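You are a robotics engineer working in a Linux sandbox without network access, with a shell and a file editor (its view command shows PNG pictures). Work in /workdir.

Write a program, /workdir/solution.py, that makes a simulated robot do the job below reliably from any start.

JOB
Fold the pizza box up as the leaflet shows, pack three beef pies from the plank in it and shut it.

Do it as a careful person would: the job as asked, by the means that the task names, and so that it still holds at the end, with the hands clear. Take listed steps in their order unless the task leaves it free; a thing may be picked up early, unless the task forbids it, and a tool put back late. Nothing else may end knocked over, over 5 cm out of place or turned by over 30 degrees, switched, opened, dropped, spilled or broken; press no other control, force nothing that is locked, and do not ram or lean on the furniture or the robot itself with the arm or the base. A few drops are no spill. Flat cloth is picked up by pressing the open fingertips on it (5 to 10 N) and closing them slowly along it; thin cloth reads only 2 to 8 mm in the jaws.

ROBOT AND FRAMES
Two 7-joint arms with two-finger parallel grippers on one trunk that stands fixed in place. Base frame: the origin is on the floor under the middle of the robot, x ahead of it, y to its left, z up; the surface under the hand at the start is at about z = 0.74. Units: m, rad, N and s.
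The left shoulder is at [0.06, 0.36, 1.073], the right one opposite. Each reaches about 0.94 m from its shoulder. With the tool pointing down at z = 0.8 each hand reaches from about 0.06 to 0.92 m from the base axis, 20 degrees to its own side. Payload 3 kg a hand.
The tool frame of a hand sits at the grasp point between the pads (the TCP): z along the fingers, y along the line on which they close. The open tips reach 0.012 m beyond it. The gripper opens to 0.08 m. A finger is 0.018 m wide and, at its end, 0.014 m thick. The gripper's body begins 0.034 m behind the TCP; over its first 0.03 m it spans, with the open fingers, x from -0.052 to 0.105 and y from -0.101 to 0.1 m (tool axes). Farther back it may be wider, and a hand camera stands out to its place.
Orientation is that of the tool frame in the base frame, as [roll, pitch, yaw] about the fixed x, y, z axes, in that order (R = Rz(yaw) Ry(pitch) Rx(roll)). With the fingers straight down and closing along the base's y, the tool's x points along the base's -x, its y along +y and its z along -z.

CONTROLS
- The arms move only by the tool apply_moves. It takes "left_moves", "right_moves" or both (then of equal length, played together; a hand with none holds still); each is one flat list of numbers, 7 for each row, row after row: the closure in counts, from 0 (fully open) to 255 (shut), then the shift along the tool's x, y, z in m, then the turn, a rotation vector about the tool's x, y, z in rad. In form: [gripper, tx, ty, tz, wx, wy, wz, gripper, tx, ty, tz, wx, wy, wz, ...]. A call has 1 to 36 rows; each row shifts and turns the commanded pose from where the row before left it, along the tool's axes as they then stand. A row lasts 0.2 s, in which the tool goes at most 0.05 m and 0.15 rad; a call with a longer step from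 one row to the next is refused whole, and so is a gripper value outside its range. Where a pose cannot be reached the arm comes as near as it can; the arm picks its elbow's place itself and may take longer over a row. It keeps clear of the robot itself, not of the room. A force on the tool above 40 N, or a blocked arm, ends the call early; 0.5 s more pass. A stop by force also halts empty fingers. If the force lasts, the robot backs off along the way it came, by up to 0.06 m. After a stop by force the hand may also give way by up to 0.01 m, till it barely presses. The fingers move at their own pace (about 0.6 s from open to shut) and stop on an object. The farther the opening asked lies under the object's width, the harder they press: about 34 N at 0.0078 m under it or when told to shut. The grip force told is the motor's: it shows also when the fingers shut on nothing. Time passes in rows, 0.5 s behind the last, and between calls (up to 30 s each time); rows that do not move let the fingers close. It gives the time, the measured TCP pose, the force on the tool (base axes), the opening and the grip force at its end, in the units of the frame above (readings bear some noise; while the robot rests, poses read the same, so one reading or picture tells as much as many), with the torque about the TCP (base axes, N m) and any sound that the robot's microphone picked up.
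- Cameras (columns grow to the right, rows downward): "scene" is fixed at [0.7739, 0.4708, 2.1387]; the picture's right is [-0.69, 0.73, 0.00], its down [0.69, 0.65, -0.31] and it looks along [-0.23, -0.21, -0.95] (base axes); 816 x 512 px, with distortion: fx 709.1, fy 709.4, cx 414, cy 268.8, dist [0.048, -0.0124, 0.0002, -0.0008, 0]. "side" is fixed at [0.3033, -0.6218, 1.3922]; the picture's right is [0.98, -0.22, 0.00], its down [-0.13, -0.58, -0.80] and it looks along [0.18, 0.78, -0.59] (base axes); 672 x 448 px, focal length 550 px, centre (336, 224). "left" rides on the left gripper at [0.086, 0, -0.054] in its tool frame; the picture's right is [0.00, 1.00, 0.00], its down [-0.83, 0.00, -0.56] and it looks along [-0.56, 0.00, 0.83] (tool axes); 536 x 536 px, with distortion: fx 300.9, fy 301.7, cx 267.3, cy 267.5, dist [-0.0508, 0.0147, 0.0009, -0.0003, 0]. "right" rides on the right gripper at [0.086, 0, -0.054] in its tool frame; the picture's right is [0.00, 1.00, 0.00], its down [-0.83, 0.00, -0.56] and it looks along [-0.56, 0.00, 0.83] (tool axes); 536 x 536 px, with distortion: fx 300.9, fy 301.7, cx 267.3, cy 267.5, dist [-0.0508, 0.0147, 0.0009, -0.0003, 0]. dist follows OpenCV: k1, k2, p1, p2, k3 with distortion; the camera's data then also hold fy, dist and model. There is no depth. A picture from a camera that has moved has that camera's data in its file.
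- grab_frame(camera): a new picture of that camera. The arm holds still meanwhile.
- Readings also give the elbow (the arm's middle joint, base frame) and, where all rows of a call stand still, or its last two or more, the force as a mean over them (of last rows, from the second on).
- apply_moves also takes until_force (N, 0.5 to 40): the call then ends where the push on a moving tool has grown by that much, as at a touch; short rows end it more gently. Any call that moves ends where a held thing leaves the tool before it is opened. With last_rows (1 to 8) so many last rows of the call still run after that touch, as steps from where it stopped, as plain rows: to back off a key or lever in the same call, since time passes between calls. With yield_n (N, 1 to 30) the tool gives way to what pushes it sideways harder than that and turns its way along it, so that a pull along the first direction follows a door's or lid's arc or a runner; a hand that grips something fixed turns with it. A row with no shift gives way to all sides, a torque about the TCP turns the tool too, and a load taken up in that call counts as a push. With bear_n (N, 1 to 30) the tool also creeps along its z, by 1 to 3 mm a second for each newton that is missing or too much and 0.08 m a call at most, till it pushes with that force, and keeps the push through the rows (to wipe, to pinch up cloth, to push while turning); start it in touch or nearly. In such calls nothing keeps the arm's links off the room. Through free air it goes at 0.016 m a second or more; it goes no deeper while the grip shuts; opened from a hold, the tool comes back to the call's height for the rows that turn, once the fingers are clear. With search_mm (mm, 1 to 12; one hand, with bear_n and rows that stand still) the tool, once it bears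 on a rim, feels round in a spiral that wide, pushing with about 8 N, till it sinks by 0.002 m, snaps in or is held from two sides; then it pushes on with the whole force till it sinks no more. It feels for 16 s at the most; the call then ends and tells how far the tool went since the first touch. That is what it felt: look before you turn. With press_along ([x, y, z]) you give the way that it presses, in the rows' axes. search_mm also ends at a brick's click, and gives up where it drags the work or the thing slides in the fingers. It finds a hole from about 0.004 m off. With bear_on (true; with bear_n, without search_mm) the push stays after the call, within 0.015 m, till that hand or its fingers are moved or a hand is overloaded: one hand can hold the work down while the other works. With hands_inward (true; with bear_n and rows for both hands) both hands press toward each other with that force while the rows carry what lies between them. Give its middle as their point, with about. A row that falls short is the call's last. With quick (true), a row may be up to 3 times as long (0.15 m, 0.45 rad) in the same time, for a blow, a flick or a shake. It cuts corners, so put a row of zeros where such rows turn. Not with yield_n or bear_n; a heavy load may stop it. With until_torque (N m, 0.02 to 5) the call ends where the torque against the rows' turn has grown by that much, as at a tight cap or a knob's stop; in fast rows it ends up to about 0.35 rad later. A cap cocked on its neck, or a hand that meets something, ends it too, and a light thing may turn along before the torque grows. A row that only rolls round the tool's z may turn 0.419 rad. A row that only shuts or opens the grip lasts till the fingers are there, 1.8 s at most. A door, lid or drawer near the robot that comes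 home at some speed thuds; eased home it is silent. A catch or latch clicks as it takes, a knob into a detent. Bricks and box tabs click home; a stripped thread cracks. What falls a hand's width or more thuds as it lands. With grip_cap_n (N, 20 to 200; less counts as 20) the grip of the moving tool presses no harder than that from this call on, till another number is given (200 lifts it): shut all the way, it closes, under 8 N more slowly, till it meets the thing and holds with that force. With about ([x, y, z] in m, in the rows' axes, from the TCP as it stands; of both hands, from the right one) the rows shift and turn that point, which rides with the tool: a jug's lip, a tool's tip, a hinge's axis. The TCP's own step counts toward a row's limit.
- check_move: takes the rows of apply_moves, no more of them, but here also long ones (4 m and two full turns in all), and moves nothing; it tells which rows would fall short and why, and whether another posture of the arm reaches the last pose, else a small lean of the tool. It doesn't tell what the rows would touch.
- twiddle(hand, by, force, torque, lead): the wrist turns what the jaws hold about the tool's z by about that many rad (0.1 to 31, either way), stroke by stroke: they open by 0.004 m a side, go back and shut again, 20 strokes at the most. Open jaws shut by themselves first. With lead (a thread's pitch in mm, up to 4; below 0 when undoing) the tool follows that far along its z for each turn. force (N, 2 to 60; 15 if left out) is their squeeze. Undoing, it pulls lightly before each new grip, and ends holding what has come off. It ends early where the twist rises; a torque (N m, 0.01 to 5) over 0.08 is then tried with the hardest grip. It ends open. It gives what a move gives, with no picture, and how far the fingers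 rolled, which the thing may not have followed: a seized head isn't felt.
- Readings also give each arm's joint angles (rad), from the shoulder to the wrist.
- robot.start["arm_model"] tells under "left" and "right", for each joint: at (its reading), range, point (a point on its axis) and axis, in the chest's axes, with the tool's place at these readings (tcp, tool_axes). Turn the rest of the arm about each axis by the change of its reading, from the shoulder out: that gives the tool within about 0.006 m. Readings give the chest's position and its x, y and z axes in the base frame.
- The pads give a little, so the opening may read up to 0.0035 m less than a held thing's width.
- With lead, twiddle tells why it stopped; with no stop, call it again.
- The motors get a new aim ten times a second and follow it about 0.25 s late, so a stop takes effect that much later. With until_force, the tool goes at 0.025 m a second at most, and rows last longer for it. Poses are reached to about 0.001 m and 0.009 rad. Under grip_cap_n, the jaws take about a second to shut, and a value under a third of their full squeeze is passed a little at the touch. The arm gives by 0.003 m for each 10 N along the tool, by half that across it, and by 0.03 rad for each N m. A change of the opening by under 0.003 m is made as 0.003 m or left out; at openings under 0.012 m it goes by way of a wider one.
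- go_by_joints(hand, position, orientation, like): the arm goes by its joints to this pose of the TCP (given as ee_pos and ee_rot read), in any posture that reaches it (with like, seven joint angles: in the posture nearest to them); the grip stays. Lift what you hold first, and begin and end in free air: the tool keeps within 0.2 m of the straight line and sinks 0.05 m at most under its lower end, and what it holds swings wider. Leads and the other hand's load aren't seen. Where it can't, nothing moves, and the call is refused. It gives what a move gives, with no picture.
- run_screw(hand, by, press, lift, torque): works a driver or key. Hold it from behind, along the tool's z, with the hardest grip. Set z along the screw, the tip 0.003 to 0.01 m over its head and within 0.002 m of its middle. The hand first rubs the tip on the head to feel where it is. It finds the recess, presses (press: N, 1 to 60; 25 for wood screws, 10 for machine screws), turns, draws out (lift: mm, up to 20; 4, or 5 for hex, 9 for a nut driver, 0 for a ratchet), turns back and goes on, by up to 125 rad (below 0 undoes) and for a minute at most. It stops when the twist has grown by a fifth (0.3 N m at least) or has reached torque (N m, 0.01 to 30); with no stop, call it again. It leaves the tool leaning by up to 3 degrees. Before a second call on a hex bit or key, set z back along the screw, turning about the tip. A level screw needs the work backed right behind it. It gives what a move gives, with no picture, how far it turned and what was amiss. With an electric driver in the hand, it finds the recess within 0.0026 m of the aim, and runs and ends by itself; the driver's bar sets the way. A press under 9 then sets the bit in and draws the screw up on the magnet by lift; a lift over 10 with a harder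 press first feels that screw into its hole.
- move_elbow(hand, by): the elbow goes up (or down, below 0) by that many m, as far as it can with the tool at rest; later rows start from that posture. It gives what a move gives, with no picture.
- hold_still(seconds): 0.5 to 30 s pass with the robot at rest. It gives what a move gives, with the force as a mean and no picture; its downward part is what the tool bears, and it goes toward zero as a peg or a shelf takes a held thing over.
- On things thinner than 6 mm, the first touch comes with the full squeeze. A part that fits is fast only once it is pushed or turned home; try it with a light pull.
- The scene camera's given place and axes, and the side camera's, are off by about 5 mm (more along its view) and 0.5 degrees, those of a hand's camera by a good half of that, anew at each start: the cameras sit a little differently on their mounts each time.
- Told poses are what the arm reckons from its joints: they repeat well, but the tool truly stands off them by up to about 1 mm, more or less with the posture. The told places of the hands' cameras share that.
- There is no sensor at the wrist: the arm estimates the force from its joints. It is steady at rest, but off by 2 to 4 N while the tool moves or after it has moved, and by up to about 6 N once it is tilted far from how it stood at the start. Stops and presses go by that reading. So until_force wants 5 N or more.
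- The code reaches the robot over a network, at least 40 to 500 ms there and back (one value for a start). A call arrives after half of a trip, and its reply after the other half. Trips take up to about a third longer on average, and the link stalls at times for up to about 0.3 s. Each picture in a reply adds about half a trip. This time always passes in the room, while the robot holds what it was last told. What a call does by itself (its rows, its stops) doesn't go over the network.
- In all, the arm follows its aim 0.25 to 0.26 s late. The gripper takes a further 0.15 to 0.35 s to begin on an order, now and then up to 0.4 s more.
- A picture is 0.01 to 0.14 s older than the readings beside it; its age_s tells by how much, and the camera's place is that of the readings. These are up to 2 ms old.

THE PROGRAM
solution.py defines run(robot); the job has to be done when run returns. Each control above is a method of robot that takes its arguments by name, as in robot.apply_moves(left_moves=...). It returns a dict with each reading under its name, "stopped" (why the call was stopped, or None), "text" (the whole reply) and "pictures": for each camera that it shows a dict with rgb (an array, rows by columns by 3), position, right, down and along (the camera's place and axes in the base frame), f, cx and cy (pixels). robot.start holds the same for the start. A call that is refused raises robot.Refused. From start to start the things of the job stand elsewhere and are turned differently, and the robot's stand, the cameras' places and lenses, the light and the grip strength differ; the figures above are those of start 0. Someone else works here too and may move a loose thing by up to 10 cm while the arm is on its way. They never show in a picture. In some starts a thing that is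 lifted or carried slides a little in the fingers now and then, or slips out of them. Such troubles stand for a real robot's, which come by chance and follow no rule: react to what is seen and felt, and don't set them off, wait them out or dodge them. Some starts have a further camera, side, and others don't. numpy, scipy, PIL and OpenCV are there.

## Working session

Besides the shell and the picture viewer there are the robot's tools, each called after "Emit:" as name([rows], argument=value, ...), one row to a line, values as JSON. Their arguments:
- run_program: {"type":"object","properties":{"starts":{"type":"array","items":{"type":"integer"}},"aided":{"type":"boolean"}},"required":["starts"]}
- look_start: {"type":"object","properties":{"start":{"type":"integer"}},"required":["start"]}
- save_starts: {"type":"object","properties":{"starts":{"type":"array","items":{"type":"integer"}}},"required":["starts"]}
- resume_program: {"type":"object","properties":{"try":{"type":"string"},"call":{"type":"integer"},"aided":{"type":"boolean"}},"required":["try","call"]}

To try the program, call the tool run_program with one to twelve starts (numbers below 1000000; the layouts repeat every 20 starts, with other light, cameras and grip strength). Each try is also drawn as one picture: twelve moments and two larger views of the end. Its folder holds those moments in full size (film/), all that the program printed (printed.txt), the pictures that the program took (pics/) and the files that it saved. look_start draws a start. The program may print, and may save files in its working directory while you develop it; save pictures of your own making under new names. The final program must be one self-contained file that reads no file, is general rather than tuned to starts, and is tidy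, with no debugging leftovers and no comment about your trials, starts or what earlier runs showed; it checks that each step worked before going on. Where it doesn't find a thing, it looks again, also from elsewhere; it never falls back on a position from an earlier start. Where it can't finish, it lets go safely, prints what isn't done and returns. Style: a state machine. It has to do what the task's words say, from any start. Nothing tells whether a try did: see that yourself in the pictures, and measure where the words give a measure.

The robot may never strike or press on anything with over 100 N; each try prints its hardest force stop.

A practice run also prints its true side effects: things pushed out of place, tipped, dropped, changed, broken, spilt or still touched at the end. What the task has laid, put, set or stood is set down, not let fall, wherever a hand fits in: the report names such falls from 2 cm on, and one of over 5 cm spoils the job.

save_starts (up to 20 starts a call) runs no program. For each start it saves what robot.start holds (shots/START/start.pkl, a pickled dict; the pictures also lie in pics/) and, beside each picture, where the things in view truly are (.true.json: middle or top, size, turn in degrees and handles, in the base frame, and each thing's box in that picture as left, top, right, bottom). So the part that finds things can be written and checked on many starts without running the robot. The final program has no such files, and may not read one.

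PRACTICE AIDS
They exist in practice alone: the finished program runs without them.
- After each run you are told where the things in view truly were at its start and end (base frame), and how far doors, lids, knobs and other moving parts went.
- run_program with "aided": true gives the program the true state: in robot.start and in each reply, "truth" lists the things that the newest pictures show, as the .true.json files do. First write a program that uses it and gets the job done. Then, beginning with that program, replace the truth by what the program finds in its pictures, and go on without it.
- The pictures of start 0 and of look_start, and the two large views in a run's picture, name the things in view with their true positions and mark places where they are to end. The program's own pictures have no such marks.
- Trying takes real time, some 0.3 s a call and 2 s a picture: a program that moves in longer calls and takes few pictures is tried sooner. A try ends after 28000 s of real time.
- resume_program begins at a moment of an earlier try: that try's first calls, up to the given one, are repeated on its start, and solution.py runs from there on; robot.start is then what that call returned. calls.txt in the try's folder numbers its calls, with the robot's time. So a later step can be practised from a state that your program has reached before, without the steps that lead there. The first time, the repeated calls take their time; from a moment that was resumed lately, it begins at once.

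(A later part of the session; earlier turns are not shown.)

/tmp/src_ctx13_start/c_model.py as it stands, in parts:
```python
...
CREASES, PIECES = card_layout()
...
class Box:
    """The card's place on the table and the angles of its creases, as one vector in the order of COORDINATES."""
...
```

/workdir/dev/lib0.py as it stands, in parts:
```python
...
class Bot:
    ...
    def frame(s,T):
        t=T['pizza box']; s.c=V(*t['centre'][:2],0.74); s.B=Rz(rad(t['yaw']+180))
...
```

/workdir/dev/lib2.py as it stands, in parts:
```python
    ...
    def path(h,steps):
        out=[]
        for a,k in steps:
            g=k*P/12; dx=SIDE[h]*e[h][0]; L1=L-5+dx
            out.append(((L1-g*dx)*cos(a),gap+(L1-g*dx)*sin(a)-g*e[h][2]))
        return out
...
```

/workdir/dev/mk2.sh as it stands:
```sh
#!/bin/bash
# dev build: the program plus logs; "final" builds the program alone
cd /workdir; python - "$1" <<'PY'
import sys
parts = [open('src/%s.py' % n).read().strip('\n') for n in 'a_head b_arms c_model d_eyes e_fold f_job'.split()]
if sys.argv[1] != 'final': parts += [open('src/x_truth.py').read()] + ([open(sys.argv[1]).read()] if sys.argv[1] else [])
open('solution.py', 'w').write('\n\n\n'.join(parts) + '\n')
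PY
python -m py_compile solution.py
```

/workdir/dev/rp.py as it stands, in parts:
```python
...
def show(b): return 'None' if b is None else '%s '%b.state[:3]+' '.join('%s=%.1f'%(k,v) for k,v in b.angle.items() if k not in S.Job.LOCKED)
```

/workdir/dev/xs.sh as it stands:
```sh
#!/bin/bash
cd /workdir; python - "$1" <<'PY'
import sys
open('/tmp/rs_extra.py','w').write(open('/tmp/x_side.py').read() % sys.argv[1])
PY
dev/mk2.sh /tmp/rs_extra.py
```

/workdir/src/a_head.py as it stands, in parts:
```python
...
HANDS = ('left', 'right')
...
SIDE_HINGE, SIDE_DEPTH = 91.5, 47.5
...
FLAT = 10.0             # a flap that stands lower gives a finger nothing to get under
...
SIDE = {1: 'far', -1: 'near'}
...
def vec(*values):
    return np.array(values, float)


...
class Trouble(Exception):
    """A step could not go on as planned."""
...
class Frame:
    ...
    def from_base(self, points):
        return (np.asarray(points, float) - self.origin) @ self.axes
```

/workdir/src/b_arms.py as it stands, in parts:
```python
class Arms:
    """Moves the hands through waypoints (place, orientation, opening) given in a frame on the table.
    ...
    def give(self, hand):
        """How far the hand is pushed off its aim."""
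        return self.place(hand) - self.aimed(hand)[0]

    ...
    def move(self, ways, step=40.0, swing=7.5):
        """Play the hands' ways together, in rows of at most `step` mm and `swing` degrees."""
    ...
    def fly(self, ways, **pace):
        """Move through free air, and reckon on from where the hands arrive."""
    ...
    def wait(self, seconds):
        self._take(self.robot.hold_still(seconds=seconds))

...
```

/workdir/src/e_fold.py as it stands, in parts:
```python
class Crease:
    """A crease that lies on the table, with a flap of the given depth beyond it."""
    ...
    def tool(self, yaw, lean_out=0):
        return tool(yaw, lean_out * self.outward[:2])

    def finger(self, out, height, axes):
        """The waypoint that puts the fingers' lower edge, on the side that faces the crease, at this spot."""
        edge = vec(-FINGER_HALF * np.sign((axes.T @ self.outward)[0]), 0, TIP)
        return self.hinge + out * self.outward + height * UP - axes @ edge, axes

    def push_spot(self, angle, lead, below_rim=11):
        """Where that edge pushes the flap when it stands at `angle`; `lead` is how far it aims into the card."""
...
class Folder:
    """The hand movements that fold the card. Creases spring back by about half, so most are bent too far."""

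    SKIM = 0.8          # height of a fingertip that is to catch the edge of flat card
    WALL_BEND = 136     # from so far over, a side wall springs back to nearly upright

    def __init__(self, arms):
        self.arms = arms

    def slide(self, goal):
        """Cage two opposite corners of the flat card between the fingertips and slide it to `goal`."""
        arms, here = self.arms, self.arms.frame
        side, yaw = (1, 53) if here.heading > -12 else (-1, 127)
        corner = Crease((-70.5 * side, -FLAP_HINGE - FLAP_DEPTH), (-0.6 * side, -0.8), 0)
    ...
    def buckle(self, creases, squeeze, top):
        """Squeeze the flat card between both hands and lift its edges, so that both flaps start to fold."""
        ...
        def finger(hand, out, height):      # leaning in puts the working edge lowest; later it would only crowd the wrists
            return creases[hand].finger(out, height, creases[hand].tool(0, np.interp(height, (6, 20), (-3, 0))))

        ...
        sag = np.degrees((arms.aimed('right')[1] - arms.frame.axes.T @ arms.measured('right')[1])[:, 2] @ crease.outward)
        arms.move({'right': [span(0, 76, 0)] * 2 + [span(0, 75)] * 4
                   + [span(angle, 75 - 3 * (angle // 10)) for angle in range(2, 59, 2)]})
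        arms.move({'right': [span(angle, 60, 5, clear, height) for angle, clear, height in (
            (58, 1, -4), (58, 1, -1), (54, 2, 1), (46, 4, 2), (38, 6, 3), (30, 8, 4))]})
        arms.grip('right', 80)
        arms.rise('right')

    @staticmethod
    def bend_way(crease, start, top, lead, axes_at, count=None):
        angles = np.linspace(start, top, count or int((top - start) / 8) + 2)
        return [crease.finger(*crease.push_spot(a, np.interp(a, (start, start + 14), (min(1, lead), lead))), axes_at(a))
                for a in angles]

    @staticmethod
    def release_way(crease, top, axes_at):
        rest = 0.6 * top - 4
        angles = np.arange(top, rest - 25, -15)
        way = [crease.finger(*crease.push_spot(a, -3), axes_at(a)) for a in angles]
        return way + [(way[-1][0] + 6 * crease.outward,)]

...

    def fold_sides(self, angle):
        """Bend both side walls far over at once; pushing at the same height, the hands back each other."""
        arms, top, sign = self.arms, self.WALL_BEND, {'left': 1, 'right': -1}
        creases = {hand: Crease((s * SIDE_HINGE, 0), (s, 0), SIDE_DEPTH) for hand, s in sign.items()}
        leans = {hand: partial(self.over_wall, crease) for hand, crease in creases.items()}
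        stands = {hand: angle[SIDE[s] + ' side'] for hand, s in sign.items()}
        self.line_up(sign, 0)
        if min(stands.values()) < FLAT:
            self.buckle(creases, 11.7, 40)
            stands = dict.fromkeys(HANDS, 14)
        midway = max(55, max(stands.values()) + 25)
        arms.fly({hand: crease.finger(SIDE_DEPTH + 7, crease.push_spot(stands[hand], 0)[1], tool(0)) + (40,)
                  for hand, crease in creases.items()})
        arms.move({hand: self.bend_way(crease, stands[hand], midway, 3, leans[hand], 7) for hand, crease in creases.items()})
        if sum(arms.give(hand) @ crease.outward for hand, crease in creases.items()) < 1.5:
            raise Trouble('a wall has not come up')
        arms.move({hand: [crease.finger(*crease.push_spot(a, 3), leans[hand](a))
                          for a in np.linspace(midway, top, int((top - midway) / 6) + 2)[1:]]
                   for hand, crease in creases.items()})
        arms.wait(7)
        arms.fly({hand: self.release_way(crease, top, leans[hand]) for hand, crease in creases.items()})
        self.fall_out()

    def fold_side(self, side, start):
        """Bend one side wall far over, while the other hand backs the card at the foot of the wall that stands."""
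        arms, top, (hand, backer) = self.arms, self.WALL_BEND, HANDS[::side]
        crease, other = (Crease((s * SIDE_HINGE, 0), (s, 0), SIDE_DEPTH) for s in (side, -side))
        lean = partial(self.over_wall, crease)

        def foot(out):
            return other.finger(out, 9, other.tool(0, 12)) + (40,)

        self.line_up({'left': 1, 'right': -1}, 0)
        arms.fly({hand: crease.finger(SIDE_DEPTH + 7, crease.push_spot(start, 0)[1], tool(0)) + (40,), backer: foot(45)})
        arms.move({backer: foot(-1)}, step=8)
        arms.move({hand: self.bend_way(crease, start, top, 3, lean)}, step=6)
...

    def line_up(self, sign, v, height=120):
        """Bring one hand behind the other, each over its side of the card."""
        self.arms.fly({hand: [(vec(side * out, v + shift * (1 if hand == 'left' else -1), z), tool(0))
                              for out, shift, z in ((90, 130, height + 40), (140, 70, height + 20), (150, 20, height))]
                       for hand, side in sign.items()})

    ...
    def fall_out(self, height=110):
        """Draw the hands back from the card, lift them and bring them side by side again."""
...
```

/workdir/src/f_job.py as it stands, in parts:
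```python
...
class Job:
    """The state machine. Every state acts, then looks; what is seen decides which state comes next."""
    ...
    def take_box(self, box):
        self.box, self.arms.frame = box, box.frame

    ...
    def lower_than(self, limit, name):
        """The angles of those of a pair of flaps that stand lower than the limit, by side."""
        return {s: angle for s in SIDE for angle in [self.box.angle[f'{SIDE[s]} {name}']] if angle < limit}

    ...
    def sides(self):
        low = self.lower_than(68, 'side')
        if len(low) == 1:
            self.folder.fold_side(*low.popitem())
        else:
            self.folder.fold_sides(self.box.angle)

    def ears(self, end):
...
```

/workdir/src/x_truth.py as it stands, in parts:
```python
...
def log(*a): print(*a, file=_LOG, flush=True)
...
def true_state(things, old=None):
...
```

Emit:
run_program(starts=[13,33,53,73,93,113], aided=true)

```text
start 13: the program ran to its end; ended at 46 s after 18 calls; force stops 0; side effects: none; picture: runs/145_start13/film.png
truly, at the start (base frame, m): pizza box middle [0.462, -0.012, 0.741], turned -177.0 degrees; beef pie middle [0.536, 0.318, 0.766], turned -100.0 degrees; pizza box inside top [0.462, -0.014, 0.743], turned -177.0 degrees; beef pie middle [0.344, 0.354, 0.766], turned -20.0 degrees; beef pie middle [0.438, 0.324, 0.766], turned -60.0 degrees; plank middle [0.439, 0.33, 0.746], turned 80.0 degrees; pizza box right side middle [0.347, -0.018, 0.741], turned to 0.0 degrees (shut 90.0, open 0.0); pizza box back wall middle [0.468, -0.133, 0.741], turned to -0.0 degrees (shut 90.0, open 0.0); pizza box right back ear middle [0.353, -0.138, 0.741], turned to 0.0 degrees (shut 90.0, open 0.0); pizza box front wall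 middle [0.456, 0.108, 0.741], turned to -0.0 degrees (shut 90.0, open 0.0); pizza box right front ear middle [0.341, 0.104, 0.741], turned to -0.0 degrees (shut 90.0, open 0.0); pizza box left side middle [0.578, -0.007, 0.741], turned to 0.0 degrees (shut 90.0, open 0.0); pizza box wall top middle [0.455, 0.136, 0.741], turned to -0.0 degrees (shut 90.0, open 0.0); pizza box left back ear middle [0.584, -0.127, 0.741], turned to 0.0 degrees (shut 90.0, open 0.0); pizza box inner wall middle [0.453, 0.162, 0.741], turned to 0.0 degrees (shut 90.0, open 0.0); pizza box lid middle [0.474, -0.248, 0.741], turned to 0.0 degrees (shut 90.0, open 0.0)
truly, at the end (base frame, m): pizza box middle [0.442, -0.02, 0.742], turned -180.0 degrees; beef pie middle [0.536, 0.318, 0.766], turned -100.0 degrees; pizza box inside top [0.442, -0.021, 0.743], turned -180.0 degrees; beef pie middle [0.344, 0.354, 0.766], turned -20.0 degrees; beef pie middle [0.438, 0.324, 0.766], turned -60.0 degrees; pizza box left side middle [0.536, -0.019, 0.766], turned to 83.4 degrees (shut 90.0, open 0.0); pizza box right side middle [0.344, -0.02, 0.765], turned to 74.4 degrees (shut 90.0, open 0.0); pizza box left back ear middle [0.536, -0.14, 0.765], turned to -0.5 degrees (shut 90.0, open 0.0); pizza box left front ear middle [0.536, 0.103, 0.765], turned to -0.6 degrees (shut 90.0, open 0.0); pizza box right back ear middle [0.344, -0.14, 0.765], turned to 0.0 degrees (shut 90.0, open 0.0); pizza box right front ear middle [0.343, 0.103, 0.765], turned to -0.0 degrees (shut 90.0, open 0.0); pizza box front wall middle [0.441, 0.101, 0.742], turned to 0.1 degrees (shut 90.0, open 0.0); pizza box back wall middle [0.442, -0.14, 0.742], turned to -0.0 degrees (shut 90.0, open 0.0); box leaflet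 middle [0.769, -0.043, 0.873], turned -85.0 degrees; pizza box wall top middle [0.441, 0.129, 0.742], turned to -0.0 degrees (shut 90.0, open 0.0); pizza box inner wall middle [0.441, 0.155, 0.742], turned to -0.0 degrees (shut 90.0, open 0.0)
truly, parts that move: pizza box right side turns from 90 (shut) to 0 (open) degrees: 0 at the start, 0 to 127.2 on the way, 74.4 at the end; pizza box back wall turns from 90 (shut) to 0 (open) degrees: -0 at the start, -0.7 to -0 on the way, -0 at the end; pizza box right back ear turns from 90 (shut) to 0 (open) degrees: 0 at the start, 0 to 0 on the way, 0 at the end; pizza box front wall turns from 90 (shut) to 0 (open) degrees: -0 at the start, -0 to 0.1 on the way, 0.1 at the end; pizza box right front ear turns from 90 (shut) to 0 (open) degrees: -0 at the start, -0 to -0 on the way, -0 at the end; pizza box left side turns from 90 (shut) to 0 (open) degrees: 0 at the start, 0 to 140.9 on the way, 83.4 at the end; pizza box wall top turns from 90 (shut) to 0 (open) degrees: -0 at the start, -0 to -0 on the way, -0 at the end; pizza box left back ear turns from 90 (shut) to 0 (open) degrees: 0 at the start, -10.4 to 0 on the way, -0.5 at the end

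start 33: the program ran to its end; ended at 46 s after 18 calls; force stops 0; side effects: none; picture: runs/145_start33/film.png
truly, at the start (base frame, m): pizza box middle [0.462, -0.012, 0.741], turned -177.0 degrees; beef pie middle [0.536, 0.319, 0.766], turned -100.0 degrees; pizza box inside top [0.462, -0.014, 0.743], turned -177.0 degrees; beef pie middle [0.343, 0.354, 0.766], turned -20.0 degrees; beef pie middle [0.438, 0.325, 0.766], turned -60.0 degrees; plank middle [0.439, 0.33, 0.746], turned 80.0 degrees; pizza box left side middle [0.578, -0.006, 0.741], turned to 0.0 degrees (shut 90.0, open 0.0); pizza box left back ear middle [0.584, -0.126, 0.741], turned to 0.0 degrees (shut 90.0, open 0.0); box leaflet middle [0.769, -0.042, 0.873], turned -85.0 degrees; pizza box back wall middle [0.468, -0.133, 0.741], turned to -0.0 degrees (shut 90.0, open 0.0); pizza box left front ear middle [0.571, 0.116, 0.741], turned to -0.0 degrees (shut 90.0, open 0.0); pizza box front wall middle [0.456, 0.108, 0.741], turned to -0.0 degrees (shut 90.0, open 0.0); pizza box wall top middle [0.455, 0.136, 0.741], turned to -0.0 degrees (shut 90.0, open 0.0); pizza box right side middle [0.347, -0.018, 0.741], turned to 0.0 degrees (shut 90.0, open 0.0); pizza box inner wall middle [0.453, 0.163, 0.741], turned to 0.0 degrees (shut 90.0, open 0.0); pizza box right back ear middle [0.353, -0.138, 0.741], turned to 0.0 degrees (shut 90.0, open 0.0)
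truly, at the end (base frame, m): pizza box middle [0.43, -0.018, 0.742], turned 180.0 degrees; beef pie middle [0.536, 0.319, 0.766], turned -100.0 degrees; pizza box inside top [0.43, -0.019, 0.743], turned 180.0 degrees; beef pie middle [0.343, 0.354, 0.766], turned -20.0 degrees; beef pie middle [0.438, 0.325, 0.766], turned -60.0 degrees; pizza box right side middle [0.336, -0.018, 0.766], turned to 85.2 degrees (shut 90.0, open 0.0); pizza box left side middle [0.528, -0.018, 0.765], turned to 73.3 degrees (shut 90.0, open 0.0); pizza box right back ear middle [0.334, -0.138, 0.765], turned to -5.5 degrees (shut 90.0, open 0.0); pizza box right front ear middle [0.334, 0.105, 0.765], turned to -5.0 degrees (shut 90.0, open 0.0); pizza box left back ear middle [0.528, -0.138, 0.764], turned to -0.0 degrees (shut 90.0, open 0.0); pizza box left front ear middle [0.528, 0.105, 0.765], turned to 0.7 degrees (shut 90.0, open 0.0); pizza box front wall middle [0.43, 0.103, 0.742], turned to 0.0 degrees (shut 90.0, open 0.0); pizza box back wall middle [0.43, -0.138, 0.742], turned to -0.0 degrees (shut 90.0, open 0.0); box leaflet middle [0.769, -0.042, 0.873], turned -85.0 degrees; pizza box wall top middle [0.43, 0.13, 0.742], turned to -0.0 degrees (shut 90.0, open 0.0); pizza box inner wall middle [0.43, 0.157, 0.742], turned to 0.0 degrees (shut 90.0, open 0.0)
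truly, parts that move: pizza box left side turns from 90 (shut) to 0 (open) degrees: 0 at the start, 0 to 125.5 on the way, 73.3 at the end; pizza box left back ear turns from 90 (shut) to 0 (open) degrees: 0 at the start, 0 to 0 on the way, -0 at the end; pizza box back wall turns from 90 (shut) to 0 (open) degrees: -0 at the start, -0.7 to -0 on the way, -0 at the end; pizza box left front ear turns from 90 (shut) to 0 (open) degrees: -0 at the start, -0 to 0.8 on the way, 0.7 at the end; pizza box front wall turns from 90 (shut) to 0 (open) degrees: -0 at the start, -0.1 to 0.1 on the way, 0 at the end; pizza box wall top turns from 90 (shut) to 0 (open) degrees: -0 at the start, -0 to -0 on the way, -0 at the end; pizza box right side turns from 90 (shut) to 0 (open) degrees: 0 at the start, 0 to 143.9 on the way, 85.2 at the end; pizza box inner wall turns from 90 (shut) to 0 (open) degrees: 0 at the start, 0 to 0 on the way, 0 at the end

start 53: the program ran to its end; ended at 46 s after 18 calls; force stops 0; side effects: none; picture: runs/145_start53/film.png
truly, at the start (base frame, m): pizza box middle [0.462, -0.012, 0.741], turned -177.0 degrees; beef pie middle [0.536, 0.319, 0.766], turned -100.0 degrees; pizza box inside top [0.462, -0.014, 0.743], turned -177.0 degrees; beef pie middle [0.343, 0.354, 0.766], turned -20.0 degrees; beef pie middle [0.438, 0.325, 0.766], turned -60.0 degrees; pizza box back wall middle [0.468, -0.133, 0.741], turned to -0.0 degrees (shut 90.0, open 0.0); pizza box left back ear middle [0.584, -0.126, 0.741], turned to 0.0 degrees (shut 90.0, open 0.0); pizza box left side middle [0.578, -0.006, 0.741], turned to 0.0 degrees (shut 90.0, open 0.0); plank middle [0.439, 0.33, 0.746], turned 80.0 degrees; pizza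 box right back ear middle [0.353, -0.138, 0.741], turned to 0.0 degrees (shut 90.0, open 0.0); pizza box right side middle [0.347, -0.018, 0.741], turned to 0.0 degrees (shut 90.0, open 0.0); pizza box lid middle [0.474, -0.248, 0.741], turned to 0.0 degrees (shut 90.0, open 0.0); pizza box front wall middle [0.456, 0.108, 0.741], turned to -0.0 degrees (shut 90.0, open 0.0); pizza box left lid wing middle [0.58, -0.246, 0.741], turned to 0.0 degrees (shut 90.0, open 0.0); box leaflet middle [0.769, -0.042, 0.873], turned -85.0 degrees; pizza box left front ear middle [0.571, 0.116, 0.741], turned to -0.0 degrees (shut 90.0, open 0.0)
truly, at the end (base frame, m): pizza box middle [0.443, -0.02, 0.741], turned -180.0 degrees; beef pie middle [0.536, 0.319, 0.766], turned -100.0 degrees; pizza box inside top [0.443, -0.021, 0.743], turned -180.0 degrees; beef pie middle [0.343, 0.354, 0.766], turned -20.0 degrees; beef pie middle [0.438, 0.325, 0.766], turned -60.0 degrees; pizza box left side middle [0.536, -0.019, 0.766], turned to 84.7 degrees (shut 90.0, open 0.0); pizza box right side middle [0.344, -0.02, 0.765], turned to 73.0 degrees (shut 90.0, open 0.0); pizza box left back ear middle [0.537, -0.139, 0.765], turned to -0.5 degrees (shut 90.0, open 0.0); pizza box left front ear middle [0.536, 0.103, 0.765], turned to -0.6 degrees (shut 90.0, open 0.0); pizza box right back ear middle [0.345, -0.14, 0.764], turned to 0.0 degrees (shut 90.0, open 0.0); pizza box right front ear middle [0.344, 0.102, 0.764], turned to 0.0 degrees (shut 90.0, open 0.0); pizza box back wall middle [0.443, -0.14, 0.741], turned to -0.0 degrees (shut 90.0, open 0.0); pizza box front wall middle [0.442, 0.101, 0.742], turned to 0.0 degrees (shut 90.0, open 0.0); box leaflet middle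 [0.769, -0.042, 0.873], turned -85.0 degrees; pizza box wall top middle [0.442, 0.129, 0.742], turned to -0.0 degrees (shut 90.0, open 0.0); pizza box inner wall middle [0.442, 0.156, 0.742], turned to 0.0 degrees (shut 90.0, open 0.0)
truly, parts that move: pizza box back wall turns from 90 (shut) to 0 (open) degrees: -0 at the start, -0.7 to -0 on the way, -0 at the end; pizza box left back ear turns from 90 (shut) to 0 (open) degrees: 0 at the start, -15 to 0 on the way, -0.5 at the end; pizza box left side turns from 90 (shut) to 0 (open) degrees: 0 at the start, 0 to 143 on the way, 84.7 at the end; pizza box right back ear turns from 90 (shut) to 0 (open) degrees: 0 at the start, 0 to 0 on the way, 0 at the end; pizza box right side turns from 90 (shut) to 0 (open) degrees: 0 at the start, 0 to 125 on the way, 73 at the end; pizza box lid turns from 90 (shut) to 0 (open) degrees: 0 at the start, 0 to 0 on the way, 0 at the end; pizza box front wall turns from 90 (shut) to 0 (open) degrees: -0 at the start, -0 to 0.1 on the way, 0 at the end; pizza box left lid wing turns from 90 (shut) to 0 (open) degrees: 0 at the start, 0 to 0 on the way, 0 at the end

start 73: the program ran to its end; ended at 45 s after 18 calls; force stops 0; side effects: none; picture: runs/145_start73/film.png
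truly, at the start (base frame, m): pizza box middle [0.462, -0.012, 0.741], turned -177.0 degrees; beef pie middle [0.536, 0.318, 0.766], turned -100.0 degrees; pizza box inside top [0.462, -0.014, 0.743], turned -177.0 degrees; beef pie middle [0.344, 0.354, 0.766], turned -20.0 degrees; beef pie middle [0.438, 0.324, 0.766], turned -60.0 degrees; box leaflet middle [0.769, -0.043, 0.873], turned -85.0 degrees; pizza box left side middle [0.578, -0.007, 0.741], turned to 0.0 degrees (shut 90.0, open 0.0); pizza box left back ear middle [0.584, -0.127, 0.741], turned to 0.0 degrees (shut 90.0, open 0.0); pizza box left front ear middle [0.571, 0.116, 0.741], turned to -0.0 degrees (shut 90.0, open 0.0); pizza box back wall middle [0.468, -0.133, 0.741], turned to -0.0 degrees (shut 90.0, open 0.0); pizza box front wall middle [0.456, 0.108, 0.741], turned to -0.0 degrees (shut 90.0, open 0.0); pizza box left lid wing middle [0.58, -0.246, 0.741], turned to 0.0 degrees (shut 90.0, open 0.0); plank middle [0.439, 0.33, 0.746], turned 80.0 degrees; pizza box wall top middle [0.455, 0.136, 0.741], turned to -0.0 degrees (shut 90.0, open 0.0); pizza box inner wall middle [0.453, 0.162, 0.741], turned to 0.0 degrees (shut 90.0, open 0.0); pizza box lid middle [0.474, -0.248, 0.741], turned to 0.0 degrees (shut 90.0, open 0.0)
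truly, at the end (base frame, m): pizza box middle [0.432, -0.019, 0.742], turned 180.0 degrees; beef pie middle [0.536, 0.318, 0.766], turned -100.0 degrees; pizza box inside top [0.432, -0.021, 0.743], turned 180.0 degrees; beef pie middle [0.438, 0.324, 0.766], turned -60.0 degrees; pizza box right side middle [0.339, -0.019, 0.766], turned to 84.5 degrees (shut 90.0, open 0.0); pizza box left side middle [0.529, -0.019, 0.765], turned to 77.1 degrees (shut 90.0, open 0.0); pizza box right back ear middle [0.338, -0.139, 0.765], turned to -0.7 degrees (shut 90.0, open 0.0); pizza box left front ear middle [0.53, 0.103, 0.765], turned to 0.1 degrees (shut 90.0, open 0.0); pizza box left back ear middle [0.529, -0.139, 0.765], turned to 0.0 degrees (shut 90.0, open 0.0); pizza box right front ear middle [0.339, 0.104, 0.765], turned to -0.5 degrees (shut 90.0, open 0.0); pizza box back wall middle [0.432, -0.14, 0.742], turned to -0.0 degrees (shut 90.0, open 0.0); pizza box front wall middle [0.433, 0.102, 0.742], turned to 0.1 degrees (shut 90.0, open 0.0); box leaflet middle [0.769, -0.043, 0.873], turned -85.0 degrees; pizza box wall top middle [0.433, 0.129, 0.742], turned to 0.0 degrees (shut 90.0, open 0.0); pizza box inner wall middle [0.433, 0.156, 0.742], turned to 0.0 degrees (shut 90.0, open 0.0); pizza box right lid wing middle [0.326, -0.258, 0.742], turned to 0.1 degrees (shut 90.0, open 0.0)
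truly, parts that move: pizza box left side turns from 90 (shut) to 0 (open) degrees: 0 at the start, 0 to 131.7 on the way, 77.1 at the end; pizza box left back ear turns from 90 (shut) to 0 (open) degrees: 0 at the start, 0 to 0 on the way, 0 at the end; pizza box left front ear turns from 90 (shut) to 0 (open) degrees: -0 at the start, -0 to 0.3 on the way, 0.1 at the end; pizza box back wall turns from 90 (shut) to 0 (open) degrees: -0 at the start, -0.7 to -0 on the way, -0 at the end; pizza box front wall turns from 90 (shut) to 0 (open) degrees: -0 at the start, -0 to 0.2 on the way, 0.1 at the end; pizza box left lid wing turns from 90 (shut) to 0 (open) degrees: 0 at the start, 0 to 0 on the way, 0 at the end; pizza box wall top turns from 90 (shut) to 0 (open) degrees: -0 at the start, -0 to -0 on the way, 0 at the end; pizza box inner wall turns from 90 (shut) to 0 (open) degrees: 0 at the start, 0 to 0 on the way, 0 at the end

start 93: the program ran to its end; ended at 55 s after 23 calls; force stops 1, the hardest at 40 N; side effects: none; picture: runs/145_start93/film.png
truly, at the start (base frame, m): pizza box middle [0.462, -0.012, 0.741], turned -177.0 degrees; beef pie middle [0.536, 0.319, 0.766], turned -100.0 degrees; pizza box inside top [0.462, -0.014, 0.743], turned -177.0 degrees; beef pie middle [0.343, 0.354, 0.766], turned -20.0 degrees; beef pie middle [0.438, 0.325, 0.766], turned -60.0 degrees; pizza box left side middle [0.578, -0.006, 0.741], turned to 0.0 degrees (shut 90.0, open 0.0); pizza box front wall middle [0.456, 0.108, 0.741], turned to -0.0 degrees (shut 90.0, open 0.0); plank middle [0.439, 0.33, 0.746], turned 80.0 degrees; pizza box wall top middle [0.455, 0.136, 0.741], turned to -0.0 degrees (shut 90.0, open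 0.0); pizza box left front ear middle [0.571, 0.116, 0.741], turned to -0.0 degrees (shut 90.0, open 0.0); pizza box right side middle [0.347, -0.018, 0.741], turned to 0.0 degrees (shut 90.0, open 0.0); pizza box back wall middle [0.468, -0.133, 0.741], turned to -0.0 degrees (shut 90.0, open 0.0); pizza box inner wall middle [0.453, 0.163, 0.741], turned to 0.0 degrees (shut 90.0, open 0.0); pizza box right front ear middle [0.341, 0.104, 0.741], turned to -0.0 degrees (shut 90.0, open 0.0); pizza box left back ear middle [0.584, -0.126, 0.741], turned to 0.0 degrees (shut 90.0, open 0.0); box leaflet middle [0.769, -0.042, 0.873], turned -85.0 degrees
truly, at the end (base frame, m): pizza box middle [0.431, -0.019, 0.741], turned 180.0 degrees; beef pie middle [0.536, 0.319, 0.766], turned -100.0 degrees; pizza box inside top [0.431, -0.02, 0.743], turned 180.0 degrees; beef pie middle [0.343, 0.354, 0.766], turned -20.0 degrees; beef pie middle [0.438, 0.325, 0.766], turned -60.0 degrees; pizza box right side middle [0.337, -0.018, 0.766], turned to 84.4 degrees (shut 90.0, open 0.0); pizza box left side middle [0.529, -0.019, 0.765], turned to 75.3 degrees (shut 90.0, open 0.0); pizza box right back ear middle [0.337, -0.139, 0.765], turned to -0.7 degrees (shut 90.0, open 0.0); pizza box left back ear middle [0.528, -0.139, 0.765], turned to 0.0 degrees (shut 90.0, open 0.0); pizza box right front ear middle [0.338, 0.104, 0.765], turned to -0.5 degrees (shut 90.0, open 0.0); pizza box left front ear middle [0.529, 0.104, 0.765], turned to 0.1 degrees (shut 90.0, open 0.0); pizza box back wall middle [0.431, -0.139, 0.741], turned to 0.0 degrees (shut 90.0, open 0.0); pizza box front wall middle [0.432, 0.102, 0.742], turned to 0.1 degrees (shut 90.0, open 0.0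); box leaflet middle [0.769, -0.042, 0.873], turned -85.0 degrees; pizza box wall top middle [0.432, 0.13, 0.742], turned to -0.0 degrees (shut 90.0, open 0.0); pizza box inner wall middle [0.432, 0.156, 0.742], turned to -0.0 degrees (shut 90.0, open 0.0)
truly, parts that move: pizza box left side turns from 90 (shut) to 0 (open) degrees: 0 at the start, 0 to 128.8 on the way, 75.3 at the end; pizza box front wall turns from 90 (shut) to 0 (open) degrees: -0 at the start, -0 to 0.1 on the way, 0.1 at the end; pizza box wall top turns from 90 (shut) to 0 (open) degrees: -0 at the start, -0 to -0 on the way, -0 at the end; pizza box left front ear turns from 90 (shut) to 0 (open) degrees: -0 at the start, -0 to 0.2 on the way, 0.1 at the end; pizza box right side turns from 90 (shut) to 0 (open) degrees: 0 at the start, 0 to 142.5 on the way, 84.4 at the end; pizza box back wall turns from 90 (shut) to 0 (open) degrees: -0 at the start, -0.7 to -0 on the way, 0 at the end; pizza box inner wall turns from 90 (shut) to 0 (open) degrees: 0 at the start, 0 to 0 on the way, -0 at the end; pizza box right front ear turns from 90 (shut) to 0 (open) degrees: -0 at the start, -13.6 to -0 on the way, -0.5 at the end
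While folding the side walls: stopped in row 6 (right hand): the force on the tool passed its limit at 40 N (the readings are from after the stop); the commanded pose is now the measured one

start 113: the program ran to its end; ended at 47 s after 18 calls; force stops 0; side effects: none; picture: runs/145_start113/film.png
truly, at the start (base frame, m): pizza box middle [0.462, -0.012, 0.741], turned -177.0 degrees; beef pie middle [0.536, 0.318, 0.766], turned -100.0 degrees; pizza box inside top [0.462, -0.014, 0.743], turned -177.0 degrees; beef pie middle [0.344, 0.354, 0.766], turned -20.0 degrees; beef pie middle [0.438, 0.324, 0.766], turned -60.0 degrees; plank middle [0.439, 0.33, 0.746], turned 80.0 degrees; pizza box right side middle [0.347, -0.018, 0.741], turned to 0.0 degrees (shut 90.0, open 0.0); pizza box back wall middle [0.468, -0.133, 0.741], turned to -0.0 degrees (shut 90.0, open 0.0); pizza box right back ear middle [0.353, -0.138, 0.741], turned to 0.0 degrees (shut 90.0, open 0.0); pizza box inner wall middle [0.453, 0.162, 0.741], turned to 0.0 degrees (shut 90.0, open 0.0); pizza box front wall middle [0.456, 0.108, 0.741], turned to -0.0 degrees (shut 90.0, open 0.0); pizza box right front ear middle [0.341, 0.104, 0.741], turned to -0.0 degrees (shut 90.0, open 0.0); pizza box wall top middle [0.455, 0.136, 0.741], turned to -0.0 degrees (shut 90.0, open 0.0); pizza box left side middle [0.578, -0.007, 0.741], turned to 0.0 degrees (shut 90.0, open 0.0); pizza box left back ear middle [0.584, -0.127, 0.741], turned to 0.0 degrees (shut 90.0, open 0.0); pizza box lid middle [0.474, -0.248, 0.741], turned to 0.0 degrees (shut 90.0, open 0.0)
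truly, at the end (base frame, m): pizza box middle [0.441, -0.019, 0.742], turned -180.0 degrees; beef pie middle [0.536, 0.318, 0.766], turned -100.0 degrees; pizza box inside top [0.441, -0.021, 0.743], turned -180.0 degrees; beef pie middle [0.344, 0.354, 0.766], turned -20.0 degrees; beef pie middle [0.438, 0.324, 0.766], turned -60.0 degrees; pizza box left side middle [0.535, -0.019, 0.766], turned to 83.6 degrees (shut 90.0, open 0.0); pizza box right side middle [0.343, -0.019, 0.765], turned to 75.0 degrees (shut 90.0, open 0.0); pizza box left back ear middle [0.535, -0.139, 0.765], turned to -0.6 degrees (shut 90.0, open 0.0); pizza box right back ear middle [0.343, -0.139, 0.765], turned to 0.1 degrees (shut 90.0, open 0.0); pizza box left front ear middle [0.535, 0.104, 0.765], turned to -0.7 degrees (shut 90.0, open 0.0); pizza box right front ear middle [0.343, 0.103, 0.765], turned to -0.0 degrees (shut 90.0, open 0.0); pizza box back wall middle [0.441, -0.14, 0.741], turned to -0.0 degrees (shut 90.0, open 0.0); pizza box front wall middle [0.44, 0.102, 0.742], turned to 0.0 degrees (shut 90.0, open 0.0); box leaflet middle [0.769, -0.043, 0.873], turned -85.0 degrees; pizza box wall top middle [0.44, 0.129, 0.742], turned to -0.0 degrees (shut 90.0, open 0.0); pizza box inner wall middle [0.44, 0.156, 0.742], turned to 0.0 degrees (shut 90.0, open 0.0)
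truly, parts that move: pizza box right side turns from 90 (shut) to 0 (open) degrees: 0 at the start, 0 to 128.3 on the way, 75 at the end; pizza box back wall turns from 90 (shut) to 0 (open) degrees: -0 at the start, -0.7 to -0 on the way, -0 at the end; pizza box right back ear turns from 90 (shut) to 0 (open) degrees: 0 at the start, 0 to 0.1 on the way, 0.1 at the end; pizza box inner wall turns from 90 (shut) to 0 (open) degrees: 0 at the start, 0 to 0 on the way, 0 at the end; pizza box front wall turns from 90 (shut) to 0 (open) degrees: -0 at the start, -0 to 0.1 on the way, 0 at the end; pizza box right front ear turns from 90 (shut) to 0 (open) degrees: -0 at the start, -0 to -0 on the way, -0 at the end; pizza box wall top turns from 90 (shut) to 0 (open) degrees: -0 at the start, -0 to -0 on the way, -0 at the end; pizza box left side turns from 90 (shut) to 0 (open) degrees: 0 at the start, 0 to 141.2 on the way, 83.6 at the end
```

```bash
cd /workdir; for d in $(ls -d runs/* | tail -6); do echo $d; cat $d/log.txt $d/printed.txt| cut -c1-200; done
```

```text
runs/145_start113
[462.3 -12.4   3. ] {'deep': 14, 'below': 11, 'comp': 1.5, 'bias': 0.0, 'late': 0, 'pace': 6, 'top': 136, 'first': 'left', 'lead': 6, 'hold': 125}
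  a=55 fS 51.1 nS 54.2 u -0.1 l e[5.2 3.5] F[10.8  1.7] r e[-3.3  0.5] F[-11.5   2.5]
  a=125 fS 129.0 nS 52.2 u 3.2 l e[2.8 1.6] F[4.5 2.5] r e[-1.8 -0.8] F[-6.6  0.4]
  a=136 fS 138.7 nS 127.5 u 8.5 l e[5.6 4.2] F[7.9 6.9] r e[-1.1  1.8] F[-3.6  7.7]
  a=0 fS 83.6 nS 75.0 u 5.1 l e[0. 0.] F[-0.5  0.2] r e[0. 0.] F[1.9 0.5]
runs/145_start13
[462.3 -12.4   3. ] {'deep': 14, 'below': 11, 'comp': 1.5, 'bias': 0.0, 'late': 3.5, 'pace': 6, 'top': 136, 'first': 'left', 'lead': 6, 'hold': 125}
  a=55 fS 52.4 nS 51.2 u 1.6 l e[5.  3.7] F[7.9 4. ] r e[-3.7  0.1] F[-13.    4.4]
  a=125 fS 131.0 nS 48.9 u 5.4 l e[2.8 1.6] F[0.4 1.4] r e[-1.5 -1.4] F[-6.7 -0.2]
  a=136 fS 138.4 nS 126.2 u 9.0 l e[5.5 4.4] F[3.4 7.1] r e[-1.1  1.9] F[-5.3  6. ]
  a=0 fS 83.4 nS 74.4 u 5.8 l e[0. 0.] F[-3.  -0.4] r e[0. 0.] F[ 0.1 -1.2]
runs/145_start33
[462.2 -12.4   2.9] {'deep': 14, 'below': 11, 'comp': 1.5, 'bias': 0.0, 'late': -3.5, 'pace': 6, 'top': 136, 'first': 'right', 'lead': 6, 'hold': 125}
  a=55 fS 52.6 nS 52.1 u 1.1 l e[4.9 3.1] F[11.3  4.6] r e[-3.7  0.2] F[-10.5   1.8]
  a=125 fS 47.5 nS 134.0 u -4.9 l e[2.4 0.4] F[4.1 2.6] r e[-0.5  0.3] F[-3.7  1.5]
  a=136 fS 124.4 nS 141.1 u -8.0 l e[2.8 1.9] F[6.4 6.6] r e[-2.9  3.5] F[-10.4  11.1]
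  a=0 fS 73.3 nS 85.2 u -5.3 l e[0. 0.] F[-1.3  2. ] r e[0. 0.] F[ 1.  -1.7]
runs/145_start53
[462.2 -12.4   2.9] {'deep': 14, 'below': 11, 'comp': 1.5, 'bias': 0.0, 'late': -3.5, 'pace': 6, 'top': 136, 'first': 'left', 'lead': 6, 'hold': 125}
  a=55 fS 52.2 nS 53.3 u 0.5 l e[4.9 4.2] F[10.4  4. ] r e[-3.5  0.3] F[-12.2   5.9]
  a=125 fS 130.1 nS 50.7 u 4.3 l e[2.6 2.4] F[ 2.8 -0.2] r e[-1.3 -1.3] F[-5.3  0.2]
  a=136 fS 139.9 nS 124.3 u 10.9 l e[5.4 5.8] F[8.7 8.9] r e[-1.   1.7] F[-2.9  5. ]
  a=0 fS 84.7 nS 73.0 u 6.7 l e[0. 0.] F[-0.3  0.7] r e[0. 0.] F[0.2 0.1]
runs/145_start73
[462.2 -12.4   2.9] {'deep': 14, 'below': 11, 'comp': 1.5, 'bias': 0.0, 'late': 3.5, 'pace': 6, 'top': 136, 'first': 'right', 'lead': 6, 'hold': 125}
  a=55 fS 51.2 nS 53.6 u 0.5 l e[5.6 3.5] F[10.3  3.6] r e[-4.1 -0.6] F[-11.1   5.6]
  a=125 fS 46.2 nS 135.1 u -5.5 l e[2.9 0.5] F[5.5 0.2] r e[-1.6 -0.8] F[-5.8  2.9]
  a=136 fS 130.5 nS 140.0 u -4.5 l e[2.3 2.6] F[1.2 4. ] r e[-2.4  2.9] F[-8.7 10.8]
  a=0 fS 77.1 nS 84.5 u -3.3 l e[0. 0.] F[ 1.  -0.8] r e[0. 0.] F[ 2.8 -1.5]
runs/145_start93
[462.2 -12.4   2.9] {'deep': 14, 'below': 11, 'comp': 1.5, 'bias': 0.0, 'late': 0, 'pace': 6, 'top': 136, 'first': 'right', 'lead': 6, 'hold': 125}
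STOP 21 feel_table/buckle l[153 -1 12] e[0 0 0] F[0 0 1] w39.9 g0 r[-152 0 13] e[0 0 0] F[-0 0 -1] w40.2 g0 elb 60 -18 y246 q3 0.3 0.1 
    stopped in row 6 (right hand): the force on the tool passed its limit at 40 N (the readings are from after the
  TROUBLE stopped in row 6 (right hand): the force on the tool passed its limit at 40 N (t
  a=55 fS 51.8 nS 52.7 u -0.0 l e[5.  3.4] F[10.   4.7] r e[-4.1  0.9] F[-10.3   2.9]
  a=125 fS 46.5 nS 134.4 u -6.4 l e[1.8 0.6] F[ 4.8 -0.1] r e[-1.1  0.4] F[-4.  -0.2]
  a=136 fS 128.3 nS 140.0 u -6.6 l e[1.9 1.9] F[3.6 5.6] r e[-2.2  3.6] F[-8.3  9.9]
  a=0 fS 75.3 nS 84.4 u -4.4 l e[0. 0.] F[-1.1  0.4] r e[0. 0.] F[ 1.6 -1.5]
While folding the side walls: stopped in row 6 (right hand): the force on the tool passed its limit at 40 N (the readings are from after the stop); the commanded pose is now the measured one
```

```bash
cd /workdir; python - <<'EOF'
import sys; sys.path.insert(0,'dev'); from ed import *
s=open(E).read()
a=s.index("    @staticmethod\n    def over_wall"); b=s.index("    def line_up(")
s=s[:a]+'''    def fold_sides(self, angle):
        """Bend both side walls far over, the hands backing each other.

        An upright wall gives no backing and the card would slide off, so the walls pass upright one after the other.
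        """
        arms, sign = self.arms, {'left': 1, 'right': -1}
        creases = {hand: Crease((s * SIDE_HINGE, 0), (s, 0), SIDE_DEPTH) for hand, s in sign.items()}
        stands = {hand: angle[SIDE[s] + ' side'] for hand, s in sign.items()}

        def axes(hand, slope):      # leaning out keeps the wrists apart
            return creases[hand].tool(0, np.interp(slope, (80, 125), (0, 25 if hand == 'left' else 16)))

        def way(hand, slopes):
            leads = np.interp(slopes - stands[hand], (0, 14), (1, 3))
            return [creases[hand].finger(*creases[hand].push_spot(a, lead), axes(hand, a)) for a, lead in zip(slopes, leads)]

        self.line_up(sign, 0)
        if min(stands.values()) < FLAT:
            self.buckle(creases, 11.7, 40)
            stands = dict.fromkeys(HANDS, 14)
        standing = {hand: stand > 40 for hand, stand in stands.items()}
        midway = {hand: stand + 15 if any(standing.values()) else 52 for hand, stand in stands.items()}
        tops = dict(zip(sorted(HANDS[::-1], key=standing.get, reverse=True), (131, 140)))
        arms.fly({hand: crease.finger(SIDE_DEPTH + 7, crease.push_spot(stands[hand], 0)[1], tool(0)) + (40,)
                  for hand, crease in creases.items()})
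        arms.move({hand: way(hand, np.linspace(stands[hand], midway[hand], 7)) for hand in HANDS})
        if not any(standing.values()) and arms.give('left')[0] - arms.give('right')[0] < 1.5:
            raise Trouble('a wall has not come up')
        for hand, top in tops.items():
            arms.move({hand: way(hand, np.arange(top, midway[hand], -6)[::-1])})
        arms.wait(7)
        arms.fly({hand: self.release_way(creases[hand], top, partial(axes, hand)) for hand, top in tops.items()})
        self.fall_out()

'''+s[b:]
s=s.replace("    WALL_BEND = 136     # from so far over, a side wall springs back to nearly upright\n","")
s=s.replace("    SKIM = 0.8          #","    SKIM = 0.8      #")
s=s.replace('''    def bend_way(crease, start, top, lead, axes_at, count=None):
        angles = np.linspace(start, top, count or int((top - start) / 8) + 2)''','''    def bend_way(crease, start, top, lead, axes_at):
        angles = np.linspace(start, top, int((top - start) / 8) + 2)''')
open(E,'w').write(s)
sub(F,'''        low = self.lower_than(68, 'side')
        if len(low) == 1:
            self.folder.fold_side(*low.popitem())
        else:
            self.folder.fold_sides(self.box.angle)
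''','''        self.folder.fold_sides(self.box.angle)
''')
EOF
grep -n "bend_way\|WALL_BEND\|over_wall" src/*.py
cat > /tmp/x_side.py <<'EOF'

import os
VARS = %s
_k = 0
while True:
    try: os.mkdir('/tmp/var_%%d' %% _k); break
    except FileExistsError: _k += 1
VAR = dict(dict(far=0.0, near=0.0, du=0.0, only=None), **VARS[_k %% len(VARS)])
_ps = Crease.push_spot; _ON = [0]
def _push_spot(s, a, lead, below_rim=11):
    out, h = _ps(s, a, lead, below_rim)
    return out, h + VAR['far' if s.outward[0] > 0 else 'near'] * np.interp(a, (14, 40), (0, 1))
Crease.push_spot = _push_spot
_mv = Arms.move
def _move(arms, ways, **k):
    import sys
    direct = sys._getframe(1).f_code.co_name == 'fold_sides'
    if direct and VAR['only'] and list(ways) == [VAR['only']] and not _ON[0]: raise Skip
    _mv(arms, ways, **k)
    if direct:
        st = true_state(arms.reply.get('truth', []))
        log('  ', 'fS %%.1f nS %%.1f' %% (st.angle['far side'], st.angle['near side']), 'u %%.1f' %% (arms.frame.from_base(st.frame.origin)[0] if st.frame else 99),
            *['%%s e%%s F%%s' %% (h[0], arms.give(h)[::2], vec(*arms.reply[h+'_contact_force'])[::2]) for h in HANDS])
Arms.move = _move
class Skip(Exception): pass
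def _look(self):
    st = true_state(self.arms.reply['truth'], getattr(self, '_st', None)); self._st = st
    self.take_box(Box(np.r_[st.frame.origin[:2], st.frame.heading, [st.angle[k] for k in CREASES]])); log('look', self.box.state[:3], show(self.box.angle))
def _find(self):
    self.calibrated = True; _look(self); self.work_x = float(np.clip(self.box.state[0] - 100, 435, 557)); log(VAR)
    self.arms.fly({'left': (vec(20, 60, 200), tool(0)), 'right': (vec(20, -230, 200), tool(0))})
def _sides(self):
    try: self.folder.fold_sides(self.box.angle)
    except Skip:
        _ON[0] = 1; arms = self.arms; arms.wait(7); ways = {}
        for hand, s in (('left', 1), ('right', -1)):
            c = Crease((s * SIDE_HINGE, 0), (s, 0), SIDE_DEPTH)
            ways[hand] = [c.finger(*c.push_spot(a, -3), c.tool(0, np.interp(a, (80, 125), (0, 16)))) for a in (np.linspace(52, 20, 7) if hand == VAR['only'] else np.linspace(131, 50, 7))]
        arms.fly(ways); self.folder.fall_out()
def _stop(self): raise SystemExit
Job.find = _find; Job.look = _look; Job.back_ears = _stop; Job.sides = _sides
EOF
rm -rf /tmp/var_*; dev/xs.sh "[dict(), dict(far=2, near=-2), dict(far=-2, near=2), dict(far=-2, near=-2), dict(far=2, near=2), dict(only='left')]"
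```

```text
src/e_fold.py:156:    def bend_way(crease, start, top, lead, axes_at):
src/e_fold.py:266:        arms.move({'left': self.bend_way(inner, np.clip(start, 12, 30), 55, 3, lambda a: axes)
src/e_fold.py:415:        arms.move({'right': self.bend_way(crease, start, top, 3, lambda a: axes)})
```

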